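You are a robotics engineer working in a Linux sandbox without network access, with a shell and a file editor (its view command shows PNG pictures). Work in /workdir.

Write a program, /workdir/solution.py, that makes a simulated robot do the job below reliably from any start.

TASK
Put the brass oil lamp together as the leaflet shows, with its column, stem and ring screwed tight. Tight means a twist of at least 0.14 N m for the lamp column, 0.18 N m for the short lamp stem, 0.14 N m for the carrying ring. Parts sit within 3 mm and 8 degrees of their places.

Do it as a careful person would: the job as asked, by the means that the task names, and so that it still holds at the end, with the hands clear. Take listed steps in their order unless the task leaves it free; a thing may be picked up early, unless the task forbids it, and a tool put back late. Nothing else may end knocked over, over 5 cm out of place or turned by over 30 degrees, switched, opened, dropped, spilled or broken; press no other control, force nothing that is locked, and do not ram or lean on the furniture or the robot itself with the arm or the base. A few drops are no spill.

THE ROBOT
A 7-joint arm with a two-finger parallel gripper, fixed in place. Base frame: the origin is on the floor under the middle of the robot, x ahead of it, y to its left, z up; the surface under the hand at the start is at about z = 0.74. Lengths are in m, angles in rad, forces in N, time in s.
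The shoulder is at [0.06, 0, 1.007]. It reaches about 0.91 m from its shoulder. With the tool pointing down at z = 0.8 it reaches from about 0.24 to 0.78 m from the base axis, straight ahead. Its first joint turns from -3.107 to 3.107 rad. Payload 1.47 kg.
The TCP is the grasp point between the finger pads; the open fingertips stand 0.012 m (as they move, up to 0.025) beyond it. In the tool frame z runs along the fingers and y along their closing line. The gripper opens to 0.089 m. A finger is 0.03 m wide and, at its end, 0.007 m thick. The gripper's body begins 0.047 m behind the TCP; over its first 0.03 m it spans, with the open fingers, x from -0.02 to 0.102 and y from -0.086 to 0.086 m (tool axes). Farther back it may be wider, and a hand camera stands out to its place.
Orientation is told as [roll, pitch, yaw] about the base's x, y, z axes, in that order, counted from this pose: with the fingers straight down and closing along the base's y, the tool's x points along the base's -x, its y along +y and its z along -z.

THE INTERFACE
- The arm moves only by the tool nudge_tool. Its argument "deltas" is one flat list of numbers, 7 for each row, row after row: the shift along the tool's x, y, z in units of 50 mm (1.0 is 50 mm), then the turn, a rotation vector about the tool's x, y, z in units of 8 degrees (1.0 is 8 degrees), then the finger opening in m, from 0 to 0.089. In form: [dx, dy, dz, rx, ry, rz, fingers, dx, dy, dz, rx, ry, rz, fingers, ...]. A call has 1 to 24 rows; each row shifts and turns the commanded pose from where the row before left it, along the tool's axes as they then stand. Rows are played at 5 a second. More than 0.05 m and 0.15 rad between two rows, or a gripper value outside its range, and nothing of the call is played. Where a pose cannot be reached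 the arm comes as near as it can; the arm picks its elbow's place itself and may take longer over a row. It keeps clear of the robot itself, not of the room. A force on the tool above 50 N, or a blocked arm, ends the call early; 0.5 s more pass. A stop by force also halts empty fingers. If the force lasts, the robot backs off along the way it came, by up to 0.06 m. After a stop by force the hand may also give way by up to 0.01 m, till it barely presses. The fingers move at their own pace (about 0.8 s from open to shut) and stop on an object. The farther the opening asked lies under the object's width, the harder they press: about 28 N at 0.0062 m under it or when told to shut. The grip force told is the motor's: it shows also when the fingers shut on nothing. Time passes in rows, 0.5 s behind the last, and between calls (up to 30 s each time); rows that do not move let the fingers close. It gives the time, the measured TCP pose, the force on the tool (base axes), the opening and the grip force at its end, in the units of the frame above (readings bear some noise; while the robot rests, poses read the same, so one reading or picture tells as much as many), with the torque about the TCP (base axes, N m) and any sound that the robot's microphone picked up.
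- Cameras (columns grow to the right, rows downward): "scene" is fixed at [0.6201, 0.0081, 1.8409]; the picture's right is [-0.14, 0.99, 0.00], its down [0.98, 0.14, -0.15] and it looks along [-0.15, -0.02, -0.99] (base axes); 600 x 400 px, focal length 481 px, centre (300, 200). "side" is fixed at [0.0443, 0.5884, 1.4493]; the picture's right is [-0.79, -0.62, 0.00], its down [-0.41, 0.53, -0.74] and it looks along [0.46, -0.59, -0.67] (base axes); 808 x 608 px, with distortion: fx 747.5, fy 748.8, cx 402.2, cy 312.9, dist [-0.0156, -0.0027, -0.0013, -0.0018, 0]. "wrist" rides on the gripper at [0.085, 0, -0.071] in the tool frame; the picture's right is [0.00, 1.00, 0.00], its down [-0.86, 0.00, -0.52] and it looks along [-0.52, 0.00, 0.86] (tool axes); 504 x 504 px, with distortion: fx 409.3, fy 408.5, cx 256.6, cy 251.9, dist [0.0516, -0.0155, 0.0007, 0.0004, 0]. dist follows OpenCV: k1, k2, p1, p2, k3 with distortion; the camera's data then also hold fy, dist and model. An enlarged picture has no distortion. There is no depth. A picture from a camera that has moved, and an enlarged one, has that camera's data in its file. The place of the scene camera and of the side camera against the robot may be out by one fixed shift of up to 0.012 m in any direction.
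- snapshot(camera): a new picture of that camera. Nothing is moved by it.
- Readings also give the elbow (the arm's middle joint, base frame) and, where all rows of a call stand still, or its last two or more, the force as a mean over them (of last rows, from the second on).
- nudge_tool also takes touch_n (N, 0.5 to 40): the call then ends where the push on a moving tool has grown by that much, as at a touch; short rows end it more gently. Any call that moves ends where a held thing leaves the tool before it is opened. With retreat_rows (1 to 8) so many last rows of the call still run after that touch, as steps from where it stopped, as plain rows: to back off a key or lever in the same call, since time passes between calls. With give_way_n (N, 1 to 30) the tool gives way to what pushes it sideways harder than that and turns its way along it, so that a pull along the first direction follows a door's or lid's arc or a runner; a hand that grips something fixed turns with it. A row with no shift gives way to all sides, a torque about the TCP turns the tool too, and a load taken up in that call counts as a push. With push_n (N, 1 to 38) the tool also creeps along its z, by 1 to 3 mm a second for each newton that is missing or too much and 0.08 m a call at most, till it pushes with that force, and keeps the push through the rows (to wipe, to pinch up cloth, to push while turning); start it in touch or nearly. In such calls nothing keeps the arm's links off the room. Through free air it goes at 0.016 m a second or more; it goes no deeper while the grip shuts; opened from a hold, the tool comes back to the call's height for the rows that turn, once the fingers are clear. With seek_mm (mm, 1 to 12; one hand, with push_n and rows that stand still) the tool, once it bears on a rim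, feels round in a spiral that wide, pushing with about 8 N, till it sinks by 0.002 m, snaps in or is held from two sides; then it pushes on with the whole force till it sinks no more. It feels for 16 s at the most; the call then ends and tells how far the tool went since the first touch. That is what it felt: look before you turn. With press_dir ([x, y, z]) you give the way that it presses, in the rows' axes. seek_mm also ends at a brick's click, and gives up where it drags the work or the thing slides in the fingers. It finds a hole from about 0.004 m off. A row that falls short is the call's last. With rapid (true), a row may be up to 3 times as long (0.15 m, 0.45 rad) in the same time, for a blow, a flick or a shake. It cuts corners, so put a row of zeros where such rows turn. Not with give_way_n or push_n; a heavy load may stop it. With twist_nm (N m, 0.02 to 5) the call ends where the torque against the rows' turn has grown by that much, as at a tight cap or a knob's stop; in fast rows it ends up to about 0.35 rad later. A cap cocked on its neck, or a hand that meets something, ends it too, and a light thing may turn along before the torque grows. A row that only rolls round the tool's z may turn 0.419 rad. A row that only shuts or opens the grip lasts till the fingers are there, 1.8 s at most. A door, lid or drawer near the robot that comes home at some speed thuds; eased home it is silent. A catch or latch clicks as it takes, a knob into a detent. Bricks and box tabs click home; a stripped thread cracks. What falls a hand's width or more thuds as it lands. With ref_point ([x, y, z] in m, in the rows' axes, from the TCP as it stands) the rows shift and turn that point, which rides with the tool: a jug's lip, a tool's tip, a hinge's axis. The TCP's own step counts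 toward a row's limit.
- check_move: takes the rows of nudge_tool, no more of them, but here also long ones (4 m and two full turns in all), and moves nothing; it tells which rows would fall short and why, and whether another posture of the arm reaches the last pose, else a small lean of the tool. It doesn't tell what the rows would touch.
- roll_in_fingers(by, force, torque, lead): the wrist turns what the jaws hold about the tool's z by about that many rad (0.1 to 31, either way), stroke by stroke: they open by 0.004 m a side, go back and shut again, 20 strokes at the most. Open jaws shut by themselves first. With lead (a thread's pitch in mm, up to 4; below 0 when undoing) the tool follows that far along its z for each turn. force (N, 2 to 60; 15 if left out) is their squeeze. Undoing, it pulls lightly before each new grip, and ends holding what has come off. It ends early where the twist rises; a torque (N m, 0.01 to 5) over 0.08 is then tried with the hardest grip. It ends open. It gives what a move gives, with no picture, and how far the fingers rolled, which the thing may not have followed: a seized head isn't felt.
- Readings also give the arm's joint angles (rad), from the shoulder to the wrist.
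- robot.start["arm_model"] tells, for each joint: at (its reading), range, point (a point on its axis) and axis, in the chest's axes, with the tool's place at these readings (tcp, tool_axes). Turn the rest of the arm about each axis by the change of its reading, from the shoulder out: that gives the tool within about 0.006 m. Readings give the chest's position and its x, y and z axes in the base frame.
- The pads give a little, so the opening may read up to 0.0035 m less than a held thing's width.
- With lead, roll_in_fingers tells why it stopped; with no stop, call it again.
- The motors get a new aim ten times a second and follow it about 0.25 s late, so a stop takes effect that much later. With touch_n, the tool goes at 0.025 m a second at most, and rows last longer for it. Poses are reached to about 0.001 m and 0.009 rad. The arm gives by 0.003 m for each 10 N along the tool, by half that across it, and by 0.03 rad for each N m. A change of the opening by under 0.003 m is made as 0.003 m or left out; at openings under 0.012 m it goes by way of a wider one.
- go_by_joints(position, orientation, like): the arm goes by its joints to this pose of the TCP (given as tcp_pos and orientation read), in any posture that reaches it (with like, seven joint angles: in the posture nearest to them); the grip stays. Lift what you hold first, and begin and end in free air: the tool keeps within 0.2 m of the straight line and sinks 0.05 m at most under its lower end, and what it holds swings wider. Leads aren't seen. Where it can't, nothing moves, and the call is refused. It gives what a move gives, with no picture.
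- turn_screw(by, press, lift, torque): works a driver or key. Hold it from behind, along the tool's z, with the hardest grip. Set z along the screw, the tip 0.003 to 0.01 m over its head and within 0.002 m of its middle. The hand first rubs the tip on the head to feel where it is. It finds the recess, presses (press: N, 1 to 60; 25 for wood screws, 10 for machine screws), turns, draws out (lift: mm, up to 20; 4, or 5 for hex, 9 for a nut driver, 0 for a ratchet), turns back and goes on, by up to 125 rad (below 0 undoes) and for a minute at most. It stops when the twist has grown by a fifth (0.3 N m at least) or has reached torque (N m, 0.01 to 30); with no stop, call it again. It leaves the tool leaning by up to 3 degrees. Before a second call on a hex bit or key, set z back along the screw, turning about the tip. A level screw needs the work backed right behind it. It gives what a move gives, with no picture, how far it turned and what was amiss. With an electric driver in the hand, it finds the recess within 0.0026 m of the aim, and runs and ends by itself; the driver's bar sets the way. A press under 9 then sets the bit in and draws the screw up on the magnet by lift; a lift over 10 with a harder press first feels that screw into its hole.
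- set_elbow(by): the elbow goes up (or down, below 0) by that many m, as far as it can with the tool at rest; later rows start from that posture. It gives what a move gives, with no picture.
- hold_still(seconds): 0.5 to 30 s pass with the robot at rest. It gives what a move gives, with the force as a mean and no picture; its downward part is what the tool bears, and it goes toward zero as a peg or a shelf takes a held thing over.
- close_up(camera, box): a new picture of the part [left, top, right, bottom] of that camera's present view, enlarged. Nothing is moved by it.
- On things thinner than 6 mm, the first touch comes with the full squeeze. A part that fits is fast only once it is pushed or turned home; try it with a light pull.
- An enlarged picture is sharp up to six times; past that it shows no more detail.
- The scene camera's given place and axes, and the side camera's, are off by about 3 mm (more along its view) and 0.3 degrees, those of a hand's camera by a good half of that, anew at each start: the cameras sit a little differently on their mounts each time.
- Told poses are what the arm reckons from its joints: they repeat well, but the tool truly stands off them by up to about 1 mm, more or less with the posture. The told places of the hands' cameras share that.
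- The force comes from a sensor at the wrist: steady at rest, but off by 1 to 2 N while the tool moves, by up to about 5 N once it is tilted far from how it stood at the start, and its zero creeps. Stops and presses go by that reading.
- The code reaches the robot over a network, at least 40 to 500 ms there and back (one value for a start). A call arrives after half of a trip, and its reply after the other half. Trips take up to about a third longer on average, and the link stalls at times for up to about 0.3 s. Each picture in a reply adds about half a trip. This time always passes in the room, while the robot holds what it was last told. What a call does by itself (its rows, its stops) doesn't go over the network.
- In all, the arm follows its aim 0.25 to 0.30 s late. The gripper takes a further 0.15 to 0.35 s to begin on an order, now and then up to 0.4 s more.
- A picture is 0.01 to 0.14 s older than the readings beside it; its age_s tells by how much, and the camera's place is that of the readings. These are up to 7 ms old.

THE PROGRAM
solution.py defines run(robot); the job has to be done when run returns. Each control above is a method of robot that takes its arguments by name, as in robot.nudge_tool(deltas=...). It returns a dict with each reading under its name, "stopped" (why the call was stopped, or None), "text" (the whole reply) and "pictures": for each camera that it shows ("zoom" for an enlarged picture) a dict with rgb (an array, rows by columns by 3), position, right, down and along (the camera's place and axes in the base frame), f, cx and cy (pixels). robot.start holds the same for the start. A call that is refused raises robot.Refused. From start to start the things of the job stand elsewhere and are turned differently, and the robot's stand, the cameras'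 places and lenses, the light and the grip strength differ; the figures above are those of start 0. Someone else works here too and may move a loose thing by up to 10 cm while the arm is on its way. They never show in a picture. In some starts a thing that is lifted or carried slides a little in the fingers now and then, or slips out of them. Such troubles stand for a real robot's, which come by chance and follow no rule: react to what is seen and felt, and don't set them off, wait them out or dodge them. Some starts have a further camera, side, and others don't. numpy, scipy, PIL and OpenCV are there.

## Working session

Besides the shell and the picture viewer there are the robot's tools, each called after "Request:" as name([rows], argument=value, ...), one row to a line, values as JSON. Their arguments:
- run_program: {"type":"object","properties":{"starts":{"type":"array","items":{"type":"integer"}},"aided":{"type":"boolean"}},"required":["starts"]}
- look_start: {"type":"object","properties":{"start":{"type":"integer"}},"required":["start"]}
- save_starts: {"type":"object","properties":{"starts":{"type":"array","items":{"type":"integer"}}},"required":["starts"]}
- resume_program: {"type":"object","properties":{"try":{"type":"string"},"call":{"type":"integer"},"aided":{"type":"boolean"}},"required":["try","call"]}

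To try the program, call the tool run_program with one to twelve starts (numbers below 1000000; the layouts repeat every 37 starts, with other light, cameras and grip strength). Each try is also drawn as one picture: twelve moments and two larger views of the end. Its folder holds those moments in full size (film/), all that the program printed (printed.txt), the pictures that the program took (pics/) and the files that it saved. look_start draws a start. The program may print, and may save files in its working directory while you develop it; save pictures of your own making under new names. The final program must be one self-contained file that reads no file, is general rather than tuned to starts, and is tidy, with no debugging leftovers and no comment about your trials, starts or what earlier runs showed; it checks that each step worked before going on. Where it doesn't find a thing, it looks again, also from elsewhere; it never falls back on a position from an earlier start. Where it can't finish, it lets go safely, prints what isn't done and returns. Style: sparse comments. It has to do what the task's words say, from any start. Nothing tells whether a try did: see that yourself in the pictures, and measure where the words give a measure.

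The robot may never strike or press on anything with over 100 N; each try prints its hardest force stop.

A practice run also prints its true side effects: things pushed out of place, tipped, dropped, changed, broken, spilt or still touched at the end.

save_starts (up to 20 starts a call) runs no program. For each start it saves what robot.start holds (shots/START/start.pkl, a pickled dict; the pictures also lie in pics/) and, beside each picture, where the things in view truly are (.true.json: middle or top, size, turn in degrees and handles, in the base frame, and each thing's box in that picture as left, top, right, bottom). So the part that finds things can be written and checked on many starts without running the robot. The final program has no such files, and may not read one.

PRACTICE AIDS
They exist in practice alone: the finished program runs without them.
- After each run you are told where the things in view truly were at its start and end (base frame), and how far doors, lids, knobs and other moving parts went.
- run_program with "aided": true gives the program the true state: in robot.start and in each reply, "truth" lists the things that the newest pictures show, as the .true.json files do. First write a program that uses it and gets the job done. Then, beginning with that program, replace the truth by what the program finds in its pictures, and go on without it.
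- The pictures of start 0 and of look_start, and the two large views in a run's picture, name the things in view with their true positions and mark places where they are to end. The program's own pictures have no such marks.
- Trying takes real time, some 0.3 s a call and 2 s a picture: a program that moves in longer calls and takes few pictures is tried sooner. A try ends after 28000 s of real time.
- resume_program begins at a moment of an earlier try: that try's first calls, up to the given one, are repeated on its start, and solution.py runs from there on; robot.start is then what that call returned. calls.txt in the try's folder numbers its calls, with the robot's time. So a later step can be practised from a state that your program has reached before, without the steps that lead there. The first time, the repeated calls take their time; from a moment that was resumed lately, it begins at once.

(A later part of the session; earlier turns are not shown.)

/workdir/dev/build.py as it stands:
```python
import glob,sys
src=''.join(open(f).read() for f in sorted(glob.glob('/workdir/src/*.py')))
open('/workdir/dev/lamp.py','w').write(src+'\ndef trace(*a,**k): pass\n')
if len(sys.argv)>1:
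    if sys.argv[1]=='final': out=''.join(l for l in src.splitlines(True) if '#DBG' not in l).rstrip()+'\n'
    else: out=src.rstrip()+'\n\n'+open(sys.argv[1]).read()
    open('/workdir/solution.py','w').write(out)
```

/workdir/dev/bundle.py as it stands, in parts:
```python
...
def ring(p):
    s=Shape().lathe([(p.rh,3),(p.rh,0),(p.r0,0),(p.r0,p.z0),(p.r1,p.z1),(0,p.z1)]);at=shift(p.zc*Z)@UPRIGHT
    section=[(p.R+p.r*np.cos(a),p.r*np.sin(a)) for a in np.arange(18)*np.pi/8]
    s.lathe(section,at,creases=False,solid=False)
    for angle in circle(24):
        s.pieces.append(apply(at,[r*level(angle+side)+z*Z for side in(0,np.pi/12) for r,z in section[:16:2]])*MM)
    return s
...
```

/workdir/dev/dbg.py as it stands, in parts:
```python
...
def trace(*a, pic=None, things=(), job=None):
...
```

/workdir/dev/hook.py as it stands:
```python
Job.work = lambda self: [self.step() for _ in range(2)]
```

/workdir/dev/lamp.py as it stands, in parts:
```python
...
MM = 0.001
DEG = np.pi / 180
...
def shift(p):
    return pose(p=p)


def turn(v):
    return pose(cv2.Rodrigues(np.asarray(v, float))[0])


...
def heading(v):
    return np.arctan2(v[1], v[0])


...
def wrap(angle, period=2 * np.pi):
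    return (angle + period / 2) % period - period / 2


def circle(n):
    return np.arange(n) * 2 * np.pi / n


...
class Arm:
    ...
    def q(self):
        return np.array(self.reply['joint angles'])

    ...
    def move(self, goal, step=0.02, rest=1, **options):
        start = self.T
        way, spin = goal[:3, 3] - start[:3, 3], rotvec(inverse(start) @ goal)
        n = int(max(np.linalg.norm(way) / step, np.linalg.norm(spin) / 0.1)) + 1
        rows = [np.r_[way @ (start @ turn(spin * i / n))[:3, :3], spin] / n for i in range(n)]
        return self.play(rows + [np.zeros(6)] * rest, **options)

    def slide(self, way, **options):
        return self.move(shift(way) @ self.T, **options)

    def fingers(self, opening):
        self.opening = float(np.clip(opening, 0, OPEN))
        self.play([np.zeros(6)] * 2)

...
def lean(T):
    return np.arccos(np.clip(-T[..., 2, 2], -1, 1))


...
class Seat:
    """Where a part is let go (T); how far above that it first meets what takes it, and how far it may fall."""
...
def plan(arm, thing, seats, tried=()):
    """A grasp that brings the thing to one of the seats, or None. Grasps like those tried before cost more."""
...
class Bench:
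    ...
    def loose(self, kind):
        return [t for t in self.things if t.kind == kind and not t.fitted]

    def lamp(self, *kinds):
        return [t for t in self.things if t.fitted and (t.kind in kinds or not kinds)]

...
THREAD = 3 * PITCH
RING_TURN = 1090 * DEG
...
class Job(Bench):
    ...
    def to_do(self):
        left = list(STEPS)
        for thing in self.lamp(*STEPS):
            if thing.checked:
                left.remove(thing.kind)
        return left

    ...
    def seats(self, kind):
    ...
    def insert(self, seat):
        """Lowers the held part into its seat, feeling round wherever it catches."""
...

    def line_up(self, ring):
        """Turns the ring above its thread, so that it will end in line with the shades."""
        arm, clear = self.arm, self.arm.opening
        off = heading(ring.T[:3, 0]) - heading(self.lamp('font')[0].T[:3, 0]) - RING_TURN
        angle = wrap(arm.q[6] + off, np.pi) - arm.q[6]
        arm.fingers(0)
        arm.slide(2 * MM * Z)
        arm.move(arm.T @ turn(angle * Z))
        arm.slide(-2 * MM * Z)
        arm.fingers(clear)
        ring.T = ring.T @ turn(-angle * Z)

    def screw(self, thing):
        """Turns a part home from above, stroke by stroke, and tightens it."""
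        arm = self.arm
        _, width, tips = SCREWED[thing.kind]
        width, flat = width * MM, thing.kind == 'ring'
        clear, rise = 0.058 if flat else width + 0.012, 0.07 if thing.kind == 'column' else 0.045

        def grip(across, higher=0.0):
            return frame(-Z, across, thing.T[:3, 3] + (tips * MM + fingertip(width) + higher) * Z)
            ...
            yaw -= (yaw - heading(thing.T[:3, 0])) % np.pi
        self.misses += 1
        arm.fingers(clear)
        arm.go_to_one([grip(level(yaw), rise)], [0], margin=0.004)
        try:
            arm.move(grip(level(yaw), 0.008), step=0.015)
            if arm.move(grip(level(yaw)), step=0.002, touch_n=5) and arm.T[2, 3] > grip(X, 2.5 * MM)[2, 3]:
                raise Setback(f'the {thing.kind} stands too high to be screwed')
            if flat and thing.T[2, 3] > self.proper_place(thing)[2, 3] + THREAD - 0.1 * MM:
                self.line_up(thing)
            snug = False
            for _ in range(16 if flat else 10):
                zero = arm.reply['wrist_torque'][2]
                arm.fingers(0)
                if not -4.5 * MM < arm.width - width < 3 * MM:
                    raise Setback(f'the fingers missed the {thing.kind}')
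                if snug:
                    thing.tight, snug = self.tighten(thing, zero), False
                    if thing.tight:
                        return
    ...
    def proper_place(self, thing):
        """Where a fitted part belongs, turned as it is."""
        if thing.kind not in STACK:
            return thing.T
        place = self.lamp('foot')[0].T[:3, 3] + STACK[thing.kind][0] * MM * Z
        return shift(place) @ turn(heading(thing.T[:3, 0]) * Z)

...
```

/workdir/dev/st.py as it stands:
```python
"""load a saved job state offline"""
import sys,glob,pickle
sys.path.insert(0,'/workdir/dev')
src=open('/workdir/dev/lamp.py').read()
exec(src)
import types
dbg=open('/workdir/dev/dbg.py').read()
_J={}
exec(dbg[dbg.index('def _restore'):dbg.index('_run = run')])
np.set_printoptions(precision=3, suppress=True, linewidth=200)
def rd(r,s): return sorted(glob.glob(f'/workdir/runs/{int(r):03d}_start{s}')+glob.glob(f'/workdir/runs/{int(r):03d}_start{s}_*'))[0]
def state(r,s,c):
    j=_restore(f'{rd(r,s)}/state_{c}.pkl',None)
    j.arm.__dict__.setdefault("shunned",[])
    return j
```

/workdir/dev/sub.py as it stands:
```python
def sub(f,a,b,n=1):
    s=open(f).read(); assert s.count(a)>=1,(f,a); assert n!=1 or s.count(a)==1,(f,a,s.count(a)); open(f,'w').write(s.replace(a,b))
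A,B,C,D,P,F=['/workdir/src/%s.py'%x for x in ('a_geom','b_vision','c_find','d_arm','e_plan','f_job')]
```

```bash
cd /workdir && grep -av "twist 0.04" runs/055_start19/trace.txt | cut -c1-170; grep -av "twist 0.04" runs/048_start19/trace.txt | sed -n '/c239/,/c289/p' | cut -c1-150
```

```text
 428.6 c239 -- 
 457.1 c252 twist 1.296 1.296 [ 0.08 -0.09  0.01] [-0.1 -0.9  0.9] [454.7 -11.1 998.1] 0.0075 2.763 
 468.4 c257 twist 3.093 3.096 [ 0.04 -0.01  0.02] [ 0.8 -2.6  2.4] [454.7 -11.1 996.7] 0.0075 2.719 
 479.2 c262 twist 3.132 3.126 [ 0.06 -0.02 -0.02] [ 0.3 -0.9  0.6] [454.8 -11.1 995.4] 0.0075 2.71 
 490.3 c267 twist 3.139 3.137 [ 0.06  0.   -0.02] [ 0.1 -0.9  0.5] [455.2 -10.9 994.7] 0.0075 2.714 
 501.5 c272 twist 3.142 3.148 [0.05 0.01 0.03] [ 2.2 -2.3  0.6] [455.4 -10.8 993.7] 0.0075 2.719 
 512.7 c277 stopped: stopped in row 9: the torque grew by the amount asked; the commanded pose is now the measu [ 0.1 -0.6  1.2] [ 0.03 -0.04  0.  ] 
 512.7 c277 twist 3.144 3.146 [ 0.03 -0.04  0.  ] [ 0.1 -0.6  1.2] [454.9 -11.2 994.6] 0.0075 2.719 
 536.0 c292 NOTE tight ring True 0.243 -0.01 [0.13 0.14 0.16 0.19 0.19 0.22 0.23 0.23 0.25 0.31] 
 540.6 c295 -- 
 542.6 c298 track 0.7928 [ 0.006 -0.468 -0.   ] 
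 542.6 c298 font turned 0.8603 -0.4646 0 
 542.6 c298 ring turned 0.9298 0.8339 0 
 542.6 c298 sits ring 0.8625 [ 0.296  0.33  -0.1  ] [ 0.103 -0.051 -0.311] #37
 428.6 c239 -- 
 448.1 c247 twist 2.824 2.822 [ 0.08 -0.07  0.01] [ 1.5 -2.6  0.4] [455.  -11.  996.5] 0.0075 2.719 
 459.3 c252 twist 3.139 3.14 [0.04 0.02 0.02] [ 4.1 -0.4  0.2] [455.3 -11.2 996.1] 0.0075 2.717 
 470.1 c257 twist 3.137 3.135 [ 0.07 -0.03 -0.03] [ 0.5 -1.5  0.3] [455.  -10.9 995. ] 0.0075 2.716 
 481.2 c262 twist 3.142 3.138 [0.07 0.02 0.01] [2.3 0.9 2.1] [455.1 -11.2 995.4] 0.0075 2.71 
 493.3 c267 twist 3.14 3.144 [ 0.08 -0.03  0.02] [-2.5 -2.   3.8] [455.  -11.1 995. ] 0.0075 2.717 
 504.3 c272 stopped: stopped in row 9: the torque grew by the amount asked; the commanded pose is now the measu [ 0.  -0.4  0.5] [ 0.05 -0.01  0.04] 
 504.3 c272 twist 3.146 3.146 [ 0.05 -0.01  0.04] [ 0.  -0.4  0.5] [455.  -11.1 993.6] 0.0075 2.714 
 520.7 c282 NOTE tight ring True 0.179 0.19 5 
 525.5 c285 -- 
 527.5 c288 track 0.8078 [ 0.122 -0.638 -0.   ] 
 527.5 c288 font turned 0.8533 -0.1826 0 
 527.5 c288 ring turned 0.8422 0.2565 0 
 527.5 c288 sits ring 0.8838 [0.406 0.329 0.065] [-0.105 -0.191  0.153] #37
 527.5 c288 -- 
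 533.1 c290 doubtful [('wick holder', 0.55, array([0.455, 0.325, 0.759])), ('wick holder', 0.49, array([0.454, 0.325, 0.759]))] #38
 533.1 c291 locate wick holder 0.9725 [0.383 0.328 0.759] 0.01663 #39
 533.1 c291 plan wick holder 1.497 13 
 538.7 c294 pick wick holder 0.9362 [ 0.037 -0.087 -0.53 ] lean 0.07401 [0.    0.008] 0.015 [ 0.742  0.178  0.052  2.26  -0.016  0.702 -2.597] #40
 544.9 c297 shut 0.0147 27.6 [-0.4 -0.3  0.8] [-0.563 -0.596 -0.067] 
 546.9 c299 hold wick holder 0.9272 0.9272 [-0.407 -0.126  0.364] [-0.119 -0.438 -0.001] 0.0147 #41
 546.9 c299 -- 
 549.1 c302 hold wick holder 0.8946 0.8946 [-0.166  0.032  0.197] [-0.11   0.053 -0.002] 0.0147 #42
 551.7 c305 hold wick holder 0.9002 0.9002 [-0.099 -0.023  0.119] [ 0.01  -0.006  0.   ] 0.0147 #43
 551.7 c305 target 0.7576 [-0.511 -0.404 -0.184] [0.093 0.345 0.069] [ 0.175 -0.328 -0.019  2.519 -0.009  0.956 -2.532] #44
 558.7 c308 sink False -0.4463 [-0.3 -0.1  1.6] [ 0.03 -0.04 -0.01] 
 563.4 c311 -- 
 565.0 c314 track 0.7346 [-0.344 -0.316 -0.   ] 
 565.0 c314 font turned 0.7878 0.1875 0 
 565.0 c314 ring turned 0.9186 -0.2257 0 
 565.0 c314 sits wick holder 0.9365 [ 0.679 -0.23  -0.182] [-0.322 -0.901  0.   ] #45
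 565.0 c314 -- 
 568.6 c317 locate wick holder 0.9665 [0.455 0.325 0.759] 0.01586 #46
 568.6 c317 plan wick holder 1.465 13 
 572.9 c320 pick wick holder 0.9621 [ 0.032 -0.014 -0.077] lean 0.2422 [0.    0.008] 0.015 [ 0.614  0.325  0.077  2.051 -0.037  0.771 -2.168] #47
 579.1 c323 shut 0.0147 28.1 [-0.2 -0.5  0.7] [ 0.231 -0.433  0.164] 
 581.1 c325 hold wick holder 0.926 0.926 [-0.305 -0.157  0.569] [-0.165 -0.454 -0.001] 0.0147 #48
 581.1 c325 -- 
 586.2 c330 hold wick holder 0.9536 0.9536 [-0.24  -0.019  0.25 ] [0.014 0.043 0.001] 0.0147 #49
 588.8 c333 hold wick holder 0.957 0.957 [-0.125  0.001  0.158] [-0.004  0.128  0.   ] 0.0147 #50
 588.8 c333 target 0.8531 [ 0.051 -0.232 -0.682] [ 0.041 -0.008 -0.427] [-0.14  -0.021 -0.031  2.213  0.005  0.949 -1.658] #51
 596.1 c336 stopped: stopped in row 13: the force on the tool changed by as much as was asked; the commanded po [-0.4 -0.3  0.8] [ 0.06 -0.04 -0.01] 
 596.1 c336 sink True 0.03996 [-0.4 -0.3  0.8] [ 0.06 -0.04 -0.01] 
 601.1 c339 -- 
 603.9 c343 track 0.8574 [ 0.357 -0.204 -0.   ] 
 603.9 c343 font turned 0.8807 -0.1719 0 
 603.9 c343 ring turned 0.8328 0.4703 0 
 603.9 c343 sits wick holder 0.9645 [-0.201 -0.074 -0.097] [-0.576  0.067  0.001] #52
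 603.9 c343 -- 
 607.4 c346 locate wick holder 0.9503 [0.614 0.045 0.759] 0.01713 #53
 607.4 c346 plan wick holder 1.539 13 
 611.9 c349 pick wick holder 0.9267 [-0.116 -0.142 -0.265] lean 0.04082 [0.    0.008] 0.015 [ 0.054  0.45   0.03   1.861 -0.016  0.831 -2.267] #54
 617.8 c352 shut 0.0147 28 [-0.4 -0.6  0.5] [-0.067 -0.266 -0.402] 
 619.8 c354 hold wick holder 0.9176 0.9176 [-0.096 -0.121  0.65 ] [ 0.02  -0.472  0.001] 0.0147 #55
 619.8 c354 -- 
 624.8 c359 hold wick holder 0.9319 0.9319 [-0.161  0.004  0.222] [-0.     0.088  0.001] 0.0147 #56
 627.4 c362 hold wick holder 0.9327 0.9327 [-0.198 -0.016  0.205] [-0.019  0.099  0.   ] 0.0147 #57
 627.4 c362 target 0.7462 [ 0.16   0.162 -0.875] [ 0.045 -0.019  0.14 ] [ 0.08   0.021 -0.01   2.166  0.007  0.951 -1.232] #58
 634.5 c365 sink False 0.1024 [-0.2 -0.2  2.5] [ 0.03 -0.02 -0.01] 
 639.2 c368 -- 
 640.6 c371 track 0.858 [ 0.258 -0.01  -0.   ] 
 640.6 c371 font turned 0.8685 0.1519 0 
 640.6 c371 ring turned 0.7657 -0.4682 0 
 640.6 c371 sits wick holder 0.9454 [ 0.17  -0.365  0.343] [-0.472 -0.049 -0.   ] #59
 640.6 c371 -- 
 644.3 c374 locate wick holder 0.916 [0.608 0.181 0.759] 0.02929 #60
 644.3 c374 plan wick holder 1.712 13 
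 648.6 c377 pick wick holder 0.9265 [-0.133 -0.137 -0.738] lean 0.1716 [0.    0.008] 0.015 [ 0.297  0.513  0.023  1.759 -0.012  0.871 -2.028] #61
 654.8 c380 shut 0.0147 28 [-0.5 -0.8  0.4] [ 0.334 -0.35  -0.174] 
 656.9 c382 hold wick holder 0.9424 0.9424 [-0.252 -0.084  0.373] [-0.001 -0.254  0.001] 0.0147 #62
 656.9 c382 -- 
 662.4 c387 hold wick holder 0.96 0.96 [-0.152 -0.021  0.175] [-0.038  0.078  0.   ] 0.0147 #63
 664.9 c390 hold wick holder 0.9256 0.9256 [-0.089  0.008  0.092] [-0.045  0.077 -0.   ] 0.0147 #64
 664.9 c390 target 0.9106 [ 0.14   0.034 -0.579] [ 0.163  0.116 -0.077] [-0.148 -0.401 -0.016  2.583 -0.01   0.956 -1.457] #65
 672.1 c393 stopped: stopped in row 13: the force on the tool changed by as much as was asked; the commanded po [-0.4 -0.4  0.6] [ 0.07 -0.03 -0.02] 
 672.1 c393 sink True -0.1831 [-0.4 -0.4  0.6] [ 0.07 -0.03 -0.02] 
 676.7 c396 -- 
 681.0 c401 track 0.8316 [-0.301 -0.68  -0.   ] 
 681.0 c401 font turned 0.8143 0.08585 0 
 681.0 c401 ring turned 0.8982 -0.4079 0 
 681.0 c401 sits wick holder 0.9383 [ 0.522 -0.078 -0.008] [-0.546 -0.396 -0.   ] #66
 681.0 c401 -- 
 686.2 c405 locate shade 0.9844 [ 0.284 -0.19   0.792] 0.1364 #67
 686.2 c405 plan shade 0.8221 0 
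 690.6 c408 pick shade 0.9344 [0.19  0.027 0.45 ] lean 20.17 [0.    0.014] 0.056 [-0.494 -0.19  -0.023  2.501 -0.227  1.131 -0.496] #68
 697.2 c411 shut 0.0555 27.7 [-0.7 -0.2  0.4] [-0.098 -0.634  0.417] 
 699.2 c413 hold shade 0.988 0.988 [ 0.232 -0.534 -0.424] [ 0.214 -0.212 -0.125] 0.0555 #69
 699.2 c413 -- 
 704.8 c418 hold shade 0.9656 0.9656 [ 0.011  0.025 -0.06 ] [-0.04  -0.038 -0.082] 0.0555 #70
 707.4 c421 hold shade 0.9406 0.9406 [ 0.069  0.028 -0.056] [ 0.093  0.232 -0.068] 0.0555 #71
 707.4 c421 target 0.8689 [ 0.268 -0.56  -0.597] [-0.083 -0.141 -0.205] [ 0.372 -0.08  -0.068  2.138 -0.333  1.262 -0.958] #72
 714.7 c424 sink False 3.832 [-0.6 -0.3  0.1] [ 0.08 -0.08  0.02] 
 716.9 c425 stopped: stopped in row 7: the force on the tool changed by as much as was asked; the commanded pos [-0.6 -0.4  1. ] [ 0.08 -0.06  0.01] 
 716.9 c425 sink True 0.3316 [-0.6 -0.4  1. ] [ 0.08 -0.06  0.01] 
 718.5 c427 NOTE tipped 0.9162 3.82 #73
 724.8 c431 NOTE tipped 0.9323 -3.835 #74
 732.4 c436 NOTE tipped 0.9259 0.06319 #75
 737.3 c439 -- 
 738.7 c442 track 0.8349 [-0.209 -0.486 -0.   ] 
 738.7 c442 font turned 0.8525 -0.2552 0 
 738.7 c442 ring turned 0.9173 -0.7085 0 
 738.7 c442 sits shade 0.9443 [-0.124 -0.552 -1.112] [0.197 0.069 0.068] #76
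 738.7 c442 -- 
 744.8 c446 locate shade 0.996 [ 0.294 -0.279  0.792] 0.1638 #77
 744.8 c446 plan shade 0.3441 0 
 749.1 c449 pick shade 0.9518 [0.292 0.076 0.184] lean 0.04745 [0.    0.014] 0.056 [-0.85  -0.227 -0.026  2.553 -0.003  0.813 -0.981] #78
 755.7 c452 shut 0.0555 28.3 [-0.8 -0.1  2.9] [-0.183 -0.13   0.55 ] 
 757.7 c454 hold shade 0.9889 0.9889 [ 0.511  0.106 -0.575] [-0.141 -0.111  0.018] 0.0555 #79
 757.7 c454 -- 
 762.1 c457 hold shade 0.9658 0.9658 [-0.124  0.036  0.381] [ 0.037 -0.065  0.102] 0.0555 #80
 764.7 c460 hold shade 0.9786 0.9786 [-0.095 -0.001  0.049] [ 0.067 -0.176  0.004] 0.0555 #81
 764.7 c460 target 0.9147 [ 0.251 -0.412 -1.073] [ 0.042  0.069 -0.097] [-0.209 -0.271  0.019  2.327 -0.002  1.079  1.564] #82
 772.0 c463 sink False 2.97 [-0.1  1.2 -0.7] [ 0.17 -0.1  -0.01] 
 774.0 c464 stopped: stopped in row 6: the force on the tool changed by as much as was asked; the commanded pos [-0.4 -0.1  1.1] [ 0.09 -0.04 -0.01] 
 774.0 c464 sink True 0.1728 [-0.4 -0.1  1.1] [ 0.09 -0.04 -0.01] 
 776.2 c466 NOTE tipped 0.9382 -0.141 #83
 781.0 c469 -- 
 782.5 c472 track 0.7718 [ 0.433  0.113 -0.   ] 
 782.5 c472 font turned 0.8121 -0.02318 0 
 782.5 c472 ring turned 0.7644 1.898 0 
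 782.5 c472 sits shade 0.9333 [ 0.3    0.925 -0.506] [ 0.143 -0.008  0.243] #84
 782.5 c472 -- 
 788.3 c475 track 0.7775 [-0.043 -0.295 -0.   ] 
 788.3 c475 font turned 0.8049 -0.01177 0 
 788.3 c475 ring turned 0.8652 -1.109 0 
 788.3 c475 sits shade 0.8982 [-0.204 -1.374  0.463] [-0.886  0.337  0.024] #85
 788.3 c475 sits shade 0.8696 [ 0.202 -0.458 -1.079] [-0.168  0.487 -0.072] #86
 788.3 c475 sits ring 0.8625 [ 0.007  0.3   -0.213] [ 0.21   0.025 -0.283] #87
 788.3 c475 sits wick holder 0.9139 [-0.062 -0.114  0.649] [-1.015  0.076 -0.003] #88
 788.3 c475 sits wick holder 0.7183 [0.266 0.368 0.983] [-0.496 -1.208  0.009] #89
 788.3 c475 sits wick holder 0.9111 [0.486 0.454 0.889] [-0.364 -0.742 -0.001] #90
 788.3 c475 sits wick holder 1 [ 0.913  0.69  -0.656] [ 0.201 -0.413  0.   ] #91
 794.6 c478 track 0.7506 [ 0.213  0.505 -0.   ] 
 794.6 c478 font turned 0.8167 0.02686 0 
 794.6 c478 ring turned 0.7531 -0.196 0 
 794.6 c478 NOTE inspect [] 
```

```bash
cd /workdir/dev && python3 - <<'EOF'
from sub import *
s=open(F).read()
a=s.index("    def line_up(self, ring):"); b=s.index("    def screw(self, thing):")
s=s[:a]+'''    def line_up(self, ring):
        """Turns the ring back on the start of its thread, so that it will end in line with the shades."""
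        arm, clear = self.arm, self.arm.opening
        back = (heading(self.lamp('font')[0].T[:3, 0]) + RING_TURN - heading(ring.T[:3, 0])) % np.pi
        back = min(back, arm.q[6] + 2.8)
        arm.fingers(0)
        arm.move(arm.T @ turn(-back * Z))
        arm.fingers(clear)
        ring.T = ring.T @ turn(back * Z)

'''+s[b:]
open(F,'w').write(s)
EOF
cd /workdir; python3 dev/build.py dev/dbg.py
```

```text
(no output)
```

Request:
resume_program(try="048_start19", call=239)

```text
start 19: the program ran to its end; ended at 543 s after 59 calls; force stops 0; side effects: none; picture: runs/056_start19/film.png
truly, at the start (base frame, m): lamp foot middle [0.455, -0.011, 0.762], turned 72.0 degrees; four-beaked oil font middle [0.411, 0.188, 0.758], turned -90.0 degrees; wick holder middle [0.384, 0.328, 0.758], turned 6.0 degrees; wick holder middle [0.615, 0.045, 0.758], turned -47.0 degrees; wick holder middle [0.608, 0.181, 0.758], turned -138.0 degrees; wick holder middle [0.455, 0.325, 0.758], turned 55.0 degrees; font lid middle [0.596, 0.426, 0.75], turned 122.0 degrees; lamp shade middle [0.285, -0.19, 0.793], turned -84.0 degrees; lamp shade middle [0.295, -0.279, 0.793], turned -84.0 degrees; lamp column middle [0.609, -0.064, 0.756], turned 153.0 degrees; short lamp stem middle [0.441, -0.387, 0.754], turned 20.0 degrees; carrying ring middle [0.462, -0.282, 0.748], turned 80.0 degrees; wick block middle [0.54, 0.23, 0.749], turned -90.0 degrees
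truly, at the end (base frame, m): lamp foot middle [0.455, -0.011, 0.762], turned 71.0 degrees; four-beaked oil font middle [0.455, -0.011, 0.85], turned -101.0 degrees; wick holder middle [0.615, 0.045, 0.758], turned -47.0 degrees; wick holder middle [0.608, 0.181, 0.758], turned -138.0 degrees; font lid middle [0.455, -0.012, 0.876], turned 66.0 degrees; lamp shade middle [0.285, -0.19, 0.793], turned -84.0 degrees; lamp shade middle [0.295, -0.279, 0.793], turned -84.0 degrees; lamp column middle [0.455, -0.011, 0.835], turned 116.0 degrees; short lamp stem middle [0.455, -0.011, 0.917], turned 50.0 degrees; carrying ring middle [0.455, -0.011, 0.969], turned 176.0 degrees; leaflet middle [0.764, 0.078, 0.873], turned -90.0 degrees; wick block middle [0.54, 0.23, 0.749], turned -90.0 degrees
[None, None]
```

```bash
cd /workdir/dev && python3 - <<'EOF'
from sub import *
s=open(F).read()
a=s.index("    def line_up(self, ring):"); b=s.index("    def screw(self, thing):")
s=s[:a]+s[b:]
open(F,'w').write(s)
sub(F,"""            if flat and thing.T[2, 3] > self.proper_place(thing)[2, 3] + THREAD - 0.1 * MM:
                self.line_up(thing)
""","")
EOF
cd /workdir; python3 dev/build.py dev/dbg.py; cat > dev/tmp/ringseat.py <<'EOF'
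import glob,re,sys,os
sys.path.insert(0,'/workdir/dev')
import st
from st import *
out=[]
st.trace=lambda *a,**k: out.append(a)
for d in sorted(glob.glob('/workdir/runs/04[358]_*')):
    run,start=re.findall(r'(\d+)_start(\d+)',d)[0]
    last=None;picks=[]
    for l in open(d+'/trace.txt',errors='ignore'):
        w=l.split()
        if len(w)>2 and w[2]=='--': last=int(w[1][1:])
        if 'locate ring' in l: picks.append(last)
    for c in picks:
        j=state(int(run),int(start),c)
        if not j.to_do() or j.to_do()[0]!='ring' or not j.loose('ring'): continue
        ring=j.loose('ring')[0]; seats=j.seats('ring')
        if not seats: continue
        f=heading(j.lamp('font')[0].T[:3,0])
        al=[Seat(shift(seats[0].T[:3,3])@turn((f+RING_TURN+a)*Z),seats[0].entry) for a in circle(2)]
        res=[]
        for s in (seats,al):
            g=plan(j.arm,ring,s)
            res.append('none' if g is None else '%.2f w%.0f pad%s lean%.0f q%s'%(out[-1][2],g.width*1000,np.multiply(g.pad,1000),lean(g.seat.T@g.G)/DEG,np.round(g.seat.q,1)))
        print(run,start,c,'r=%.2f'%np.linalg.norm(seats[0].T[:2,3]-[0.06,0]),' | '.join(res),flush=True)
EOF
python3 dev/tmp/ringseat.py
```

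```text
043 10 269 r=0.34 none | none
043 11 270 r=0.41 none | none
043 6 369 r=0.42 3.14 w48 pad[-8.  5.] lean90 q[ 0.4  0.7 -0.   1.5 -0.9  2.2 -0.7] | 7.02 w48 pad[-12.5   2.5] lean48 q[ 0.1  0.5 -0.   1.3 -0.3  2.1  0.3]
043 8 229 r=0.51 3.29 w48 pad[-8.  5.] lean100 q[ 0.2  0.6 -0.1  1.9 -1.4  1.9  2.5] | 3.72 w48 pad[-11.   5.] lean90 q[-0.9  0.1  0.   2.5  1.9  1.4  0.5]
045 0 228 r=0.42 2.94 w48 pad[-8.  5.] lean100 q[-0.7  0.8  0.1  1.5  0.9  2.3 -2.4] | 10.41 w48 pad[12.5  2.5] lean66 q[ 0.3 -0.7 -0.5  2.7  2.7  0.1 -2.4]
045 12 249 r=0.50 none | none
045 13 268 r=0.52 2.43 w48 pad[-8.   6.5] lean90 q[ 0.1  0.5 -0.   1.9 -1.3  1.8 -0.7] | 2.55 w48 pad[-8.   6.5] lean90 q[ 0.1  0.2 -0.   2.3 -1.7  1.5 -0.6]
045 14 214 r=0.35 2.78 w48 pad[-8.   6.5] lean100 q[-1.4  0.5  0.   2.   0.9  2.2 -2.6] | 6.45 w48 pad[-11.    3.5] lean66 q[-0.6  0.6 -0.   1.3 -0.2  2.3  0.4]
045 4 268 r=0.51 none | none
045 4 280 r=0.51 none | none
045 4 298 r=0.51 2.90 w48 pad[-8.  5.] lean100 q[-0.1  0.8  0.1  1.5  1.2  2.1 -2.3] | 4.05 w48 pad[-8.  5.] lean100 q[-0.   0.1  0.   2.6  2.2  1.5 -2.8]
045 9 223 r=0.51 3.70 w48 pad[-8.  5.] lean100 q[-0.4  0.6  0.1  1.8  1.4  1.9 -2.4] | 3.80 w48 pad[-8.  5.] lean100 q[ 0.8  0.4 -0.   2.2 -1.7  1.7  2.6]
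048 15 245 r=0.46 2.95 w48 pad[-8.  5.] lean90 q[-0.1  0.9 -0.1  1.2 -0.9  2.3 -0.8] | 7.64 w48 pad[-8.  5.] lean100 q[-1.9  1.4  1.2  2.9 -0.5 -1.5 -1.3]
048 16 234 r=0.37 none | none
048 16 246 r=0.37 none | none
048 16 264 r=0.37 5.00 w48 pad[-11.    3.5] lean90 q[-0.8  0.9  0.   1.2  0.5  2.5  0.5] | none
048 17 222 r=0.50 3.68 w48 pad[-8.  5.] lean100 q[ 0.   0.7 -0.1  1.8 -1.3  2.   2.4] | 6.86 w48 pad[-8.  5.] lean100 q[-1.6  0.9  0.8  2.7 -0.6 -1.5 -0.6]
048 19 214 r=0.39 2.88 w48 pad[8. 5.] lean90 q[-0.5  0.7  0.1  1.5  0.8  2.3 -2.5] | 7.16 w48 pad[11.   3.5] lean60 q[-0.1 -0.7  0.2  2.8  2.7 -0.  -2.6]
048 2 261 r=0.52 3.12 w48 pad[-8.  5.] lean100 q[-1.   0.7  0.1  1.7  1.3  2.  -2.4] | 4.18 w48 pad[11.   3.5] lean60 q[-0.6 -0.3  0.   2.5  1.8  0.4 -2.1]
```

```bash
cd /workdir/dev && python3 - <<'EOF'
from sub import *
sub(F,"""    def screw(self, thing):
""",'''    def line_up(self, ring):
        """Backs the ring off its thread and sets it on so that it will end in line with the shades."""
        arm, clear = self.arm, self.arm.opening
        back = heading(self.lamp('font')[0].T[:3, 0]) + RING_TURN - heading(ring.T[:3, 0])
        back = min(wrap(back - 2.1, np.pi) + 2.1, arm.q[6] + 2.8)
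        arm.fingers(0)
        start = arm.T
        arm.slide(2 * MM * Z)
        arm.move(shift(3 * MM * Z) @ start @ turn(-back * Z))
        trace('NOTE line up', back, arm.reply['ft_force'], (arm.T - start)[:3, 3] * 1000)  #DBG
        arm.move(start @ turn(-back * Z))
        arm.fingers(clear)
        ring.T = ring.T @ turn(back * Z)

    def screw(self, thing):
''')
sub(F,"""            snug = False
            for _ in""","""            if flat and thing.T[2, 3] > self.proper_place(thing)[2, 3] + THREAD - 0.1 * MM:
                self.line_up(thing)
            snug = False
            for _ in""")
EOF
cd /workdir; python3 dev/build.py dev/dbg.py
```

```text
(no output)
```

Request:
resume_program(try="048_start19", call=239)

```text
start 19: the program ran to its end; ended at 552 s after 64 calls; force stops 0; side effects: none; picture: runs/057_start19/film.png
truly, at the start (base frame, m): lamp foot middle [0.455, -0.011, 0.762], turned 72.0 degrees; four-beaked oil font middle [0.411, 0.188, 0.758], turned -90.0 degrees; wick holder middle [0.384, 0.328, 0.758], turned 6.0 degrees; wick holder middle [0.615, 0.045, 0.758], turned -47.0 degrees; wick holder middle [0.608, 0.181, 0.758], turned -138.0 degrees; wick holder middle [0.455, 0.325, 0.758], turned 55.0 degrees; font lid middle [0.596, 0.426, 0.75], turned 122.0 degrees; lamp shade middle [0.285, -0.19, 0.793], turned -84.0 degrees; lamp shade middle [0.295, -0.279, 0.793], turned -84.0 degrees; lamp column middle [0.609, -0.064, 0.756], turned 153.0 degrees; short lamp stem middle [0.441, -0.387, 0.754], turned 20.0 degrees; carrying ring middle [0.462, -0.282, 0.748], turned 80.0 degrees; wick block middle [0.54, 0.23, 0.749], turned -90.0 degrees
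truly, at the end (base frame, m): lamp foot middle [0.455, -0.011, 0.762], turned 71.0 degrees; four-beaked oil font middle [0.455, -0.011, 0.85], turned -101.0 degrees; wick holder middle [0.615, 0.045, 0.758], turned -47.0 degrees; wick holder middle [0.608, 0.181, 0.758], turned -138.0 degrees; font lid middle [0.455, -0.012, 0.876], turned 66.0 degrees; lamp shade middle [0.285, -0.19, 0.793], turned -84.0 degrees; lamp shade middle [0.295, -0.279, 0.793], turned -84.0 degrees; lamp column middle [0.455, -0.011, 0.835], turned 116.0 degrees; short lamp stem middle [0.455, -0.011, 0.917], turned 39.0 degrees; carrying ring middle [0.455, -0.011, 0.969], turned -121.0 degrees; wick block middle [0.54, 0.23, 0.749], turned -90.0 degrees; leaflet middle [0.764, 0.078, 0.873], turned -90.0 degrees
[None, None]
```

```bash
cd /workdir && grep -av "twist 0.04" runs/057_start19/trace.txt | cut -c1-170
```

```text
 428.6 c239 -- 
 449.6 c248 NOTE line up 1.567 [-0.1 -0.6 -1. ] [ 0.7 -0.1  3.5] 
 458.8 c252 twist 4.352 4.353 [ 0.04 -0.03  0.02] [ 4.8 -0.8  0.3] [454.8 -11.  996.6] 0.0075 2.679 
 470.5 c257 twist 3.174 3.177 [ 0.05 -0.02  0.03] [2.6 1.3 0.2] [455.2 -11.2 995.5] 0.0075 2.717 
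 481.0 c262 twist 3.14 3.139 [ 0.03 -0.03 -0.02] [-0.6 -0.2  2.9] [455.3 -11.  995.5] 0.0075 2.716 
 491.9 c267 twist 3.139 3.141 [ 0.03 -0.03  0.02] [ 2.1 -2.4  0.7] [455.3 -10.9 994.1] 0.0075 2.719 
 503.2 c272 twist 3.147 3.146 [ 0.05 -0.01  0.03] [ 1.1 -3.1  2.3] [454.8 -11.  994.4] 0.0075 2.719 
 513.7 c277 stopped: stopped in row 6: the torque grew by the amount asked; the commanded pose is now the measu [ 0.3 -0.7  0.5] [ 0.04 -0.01 -0.12] 
 513.7 c277 twist 3.135 1.856 [ 0.04 -0.01 -0.12] [ 0.3 -0.7  0.5] [454.9 -10.7 993. ] 0.0075 1.475 
 544.0 c297 NOTE tight ring True 0.243 0 [0.11 0.14 0.14 0.16 0.15 0.16 0.17 0.19 0.19 0.18 0.2  0.23 0.27 0.3  0.37] 
 549.5 c300 -- 
 550.9 c303 track 0.82 [ 0.063 -0.11  -0.   ] 
 550.9 c303 font turned 0.8986 -0.6987 0 
 550.9 c303 ring turned 0.9001 0.4099 0 
 550.9 c303 sits ring 0.9104 [-0.059  0.206 -0.417] [-0.034  0.04  -0.092] #37
```

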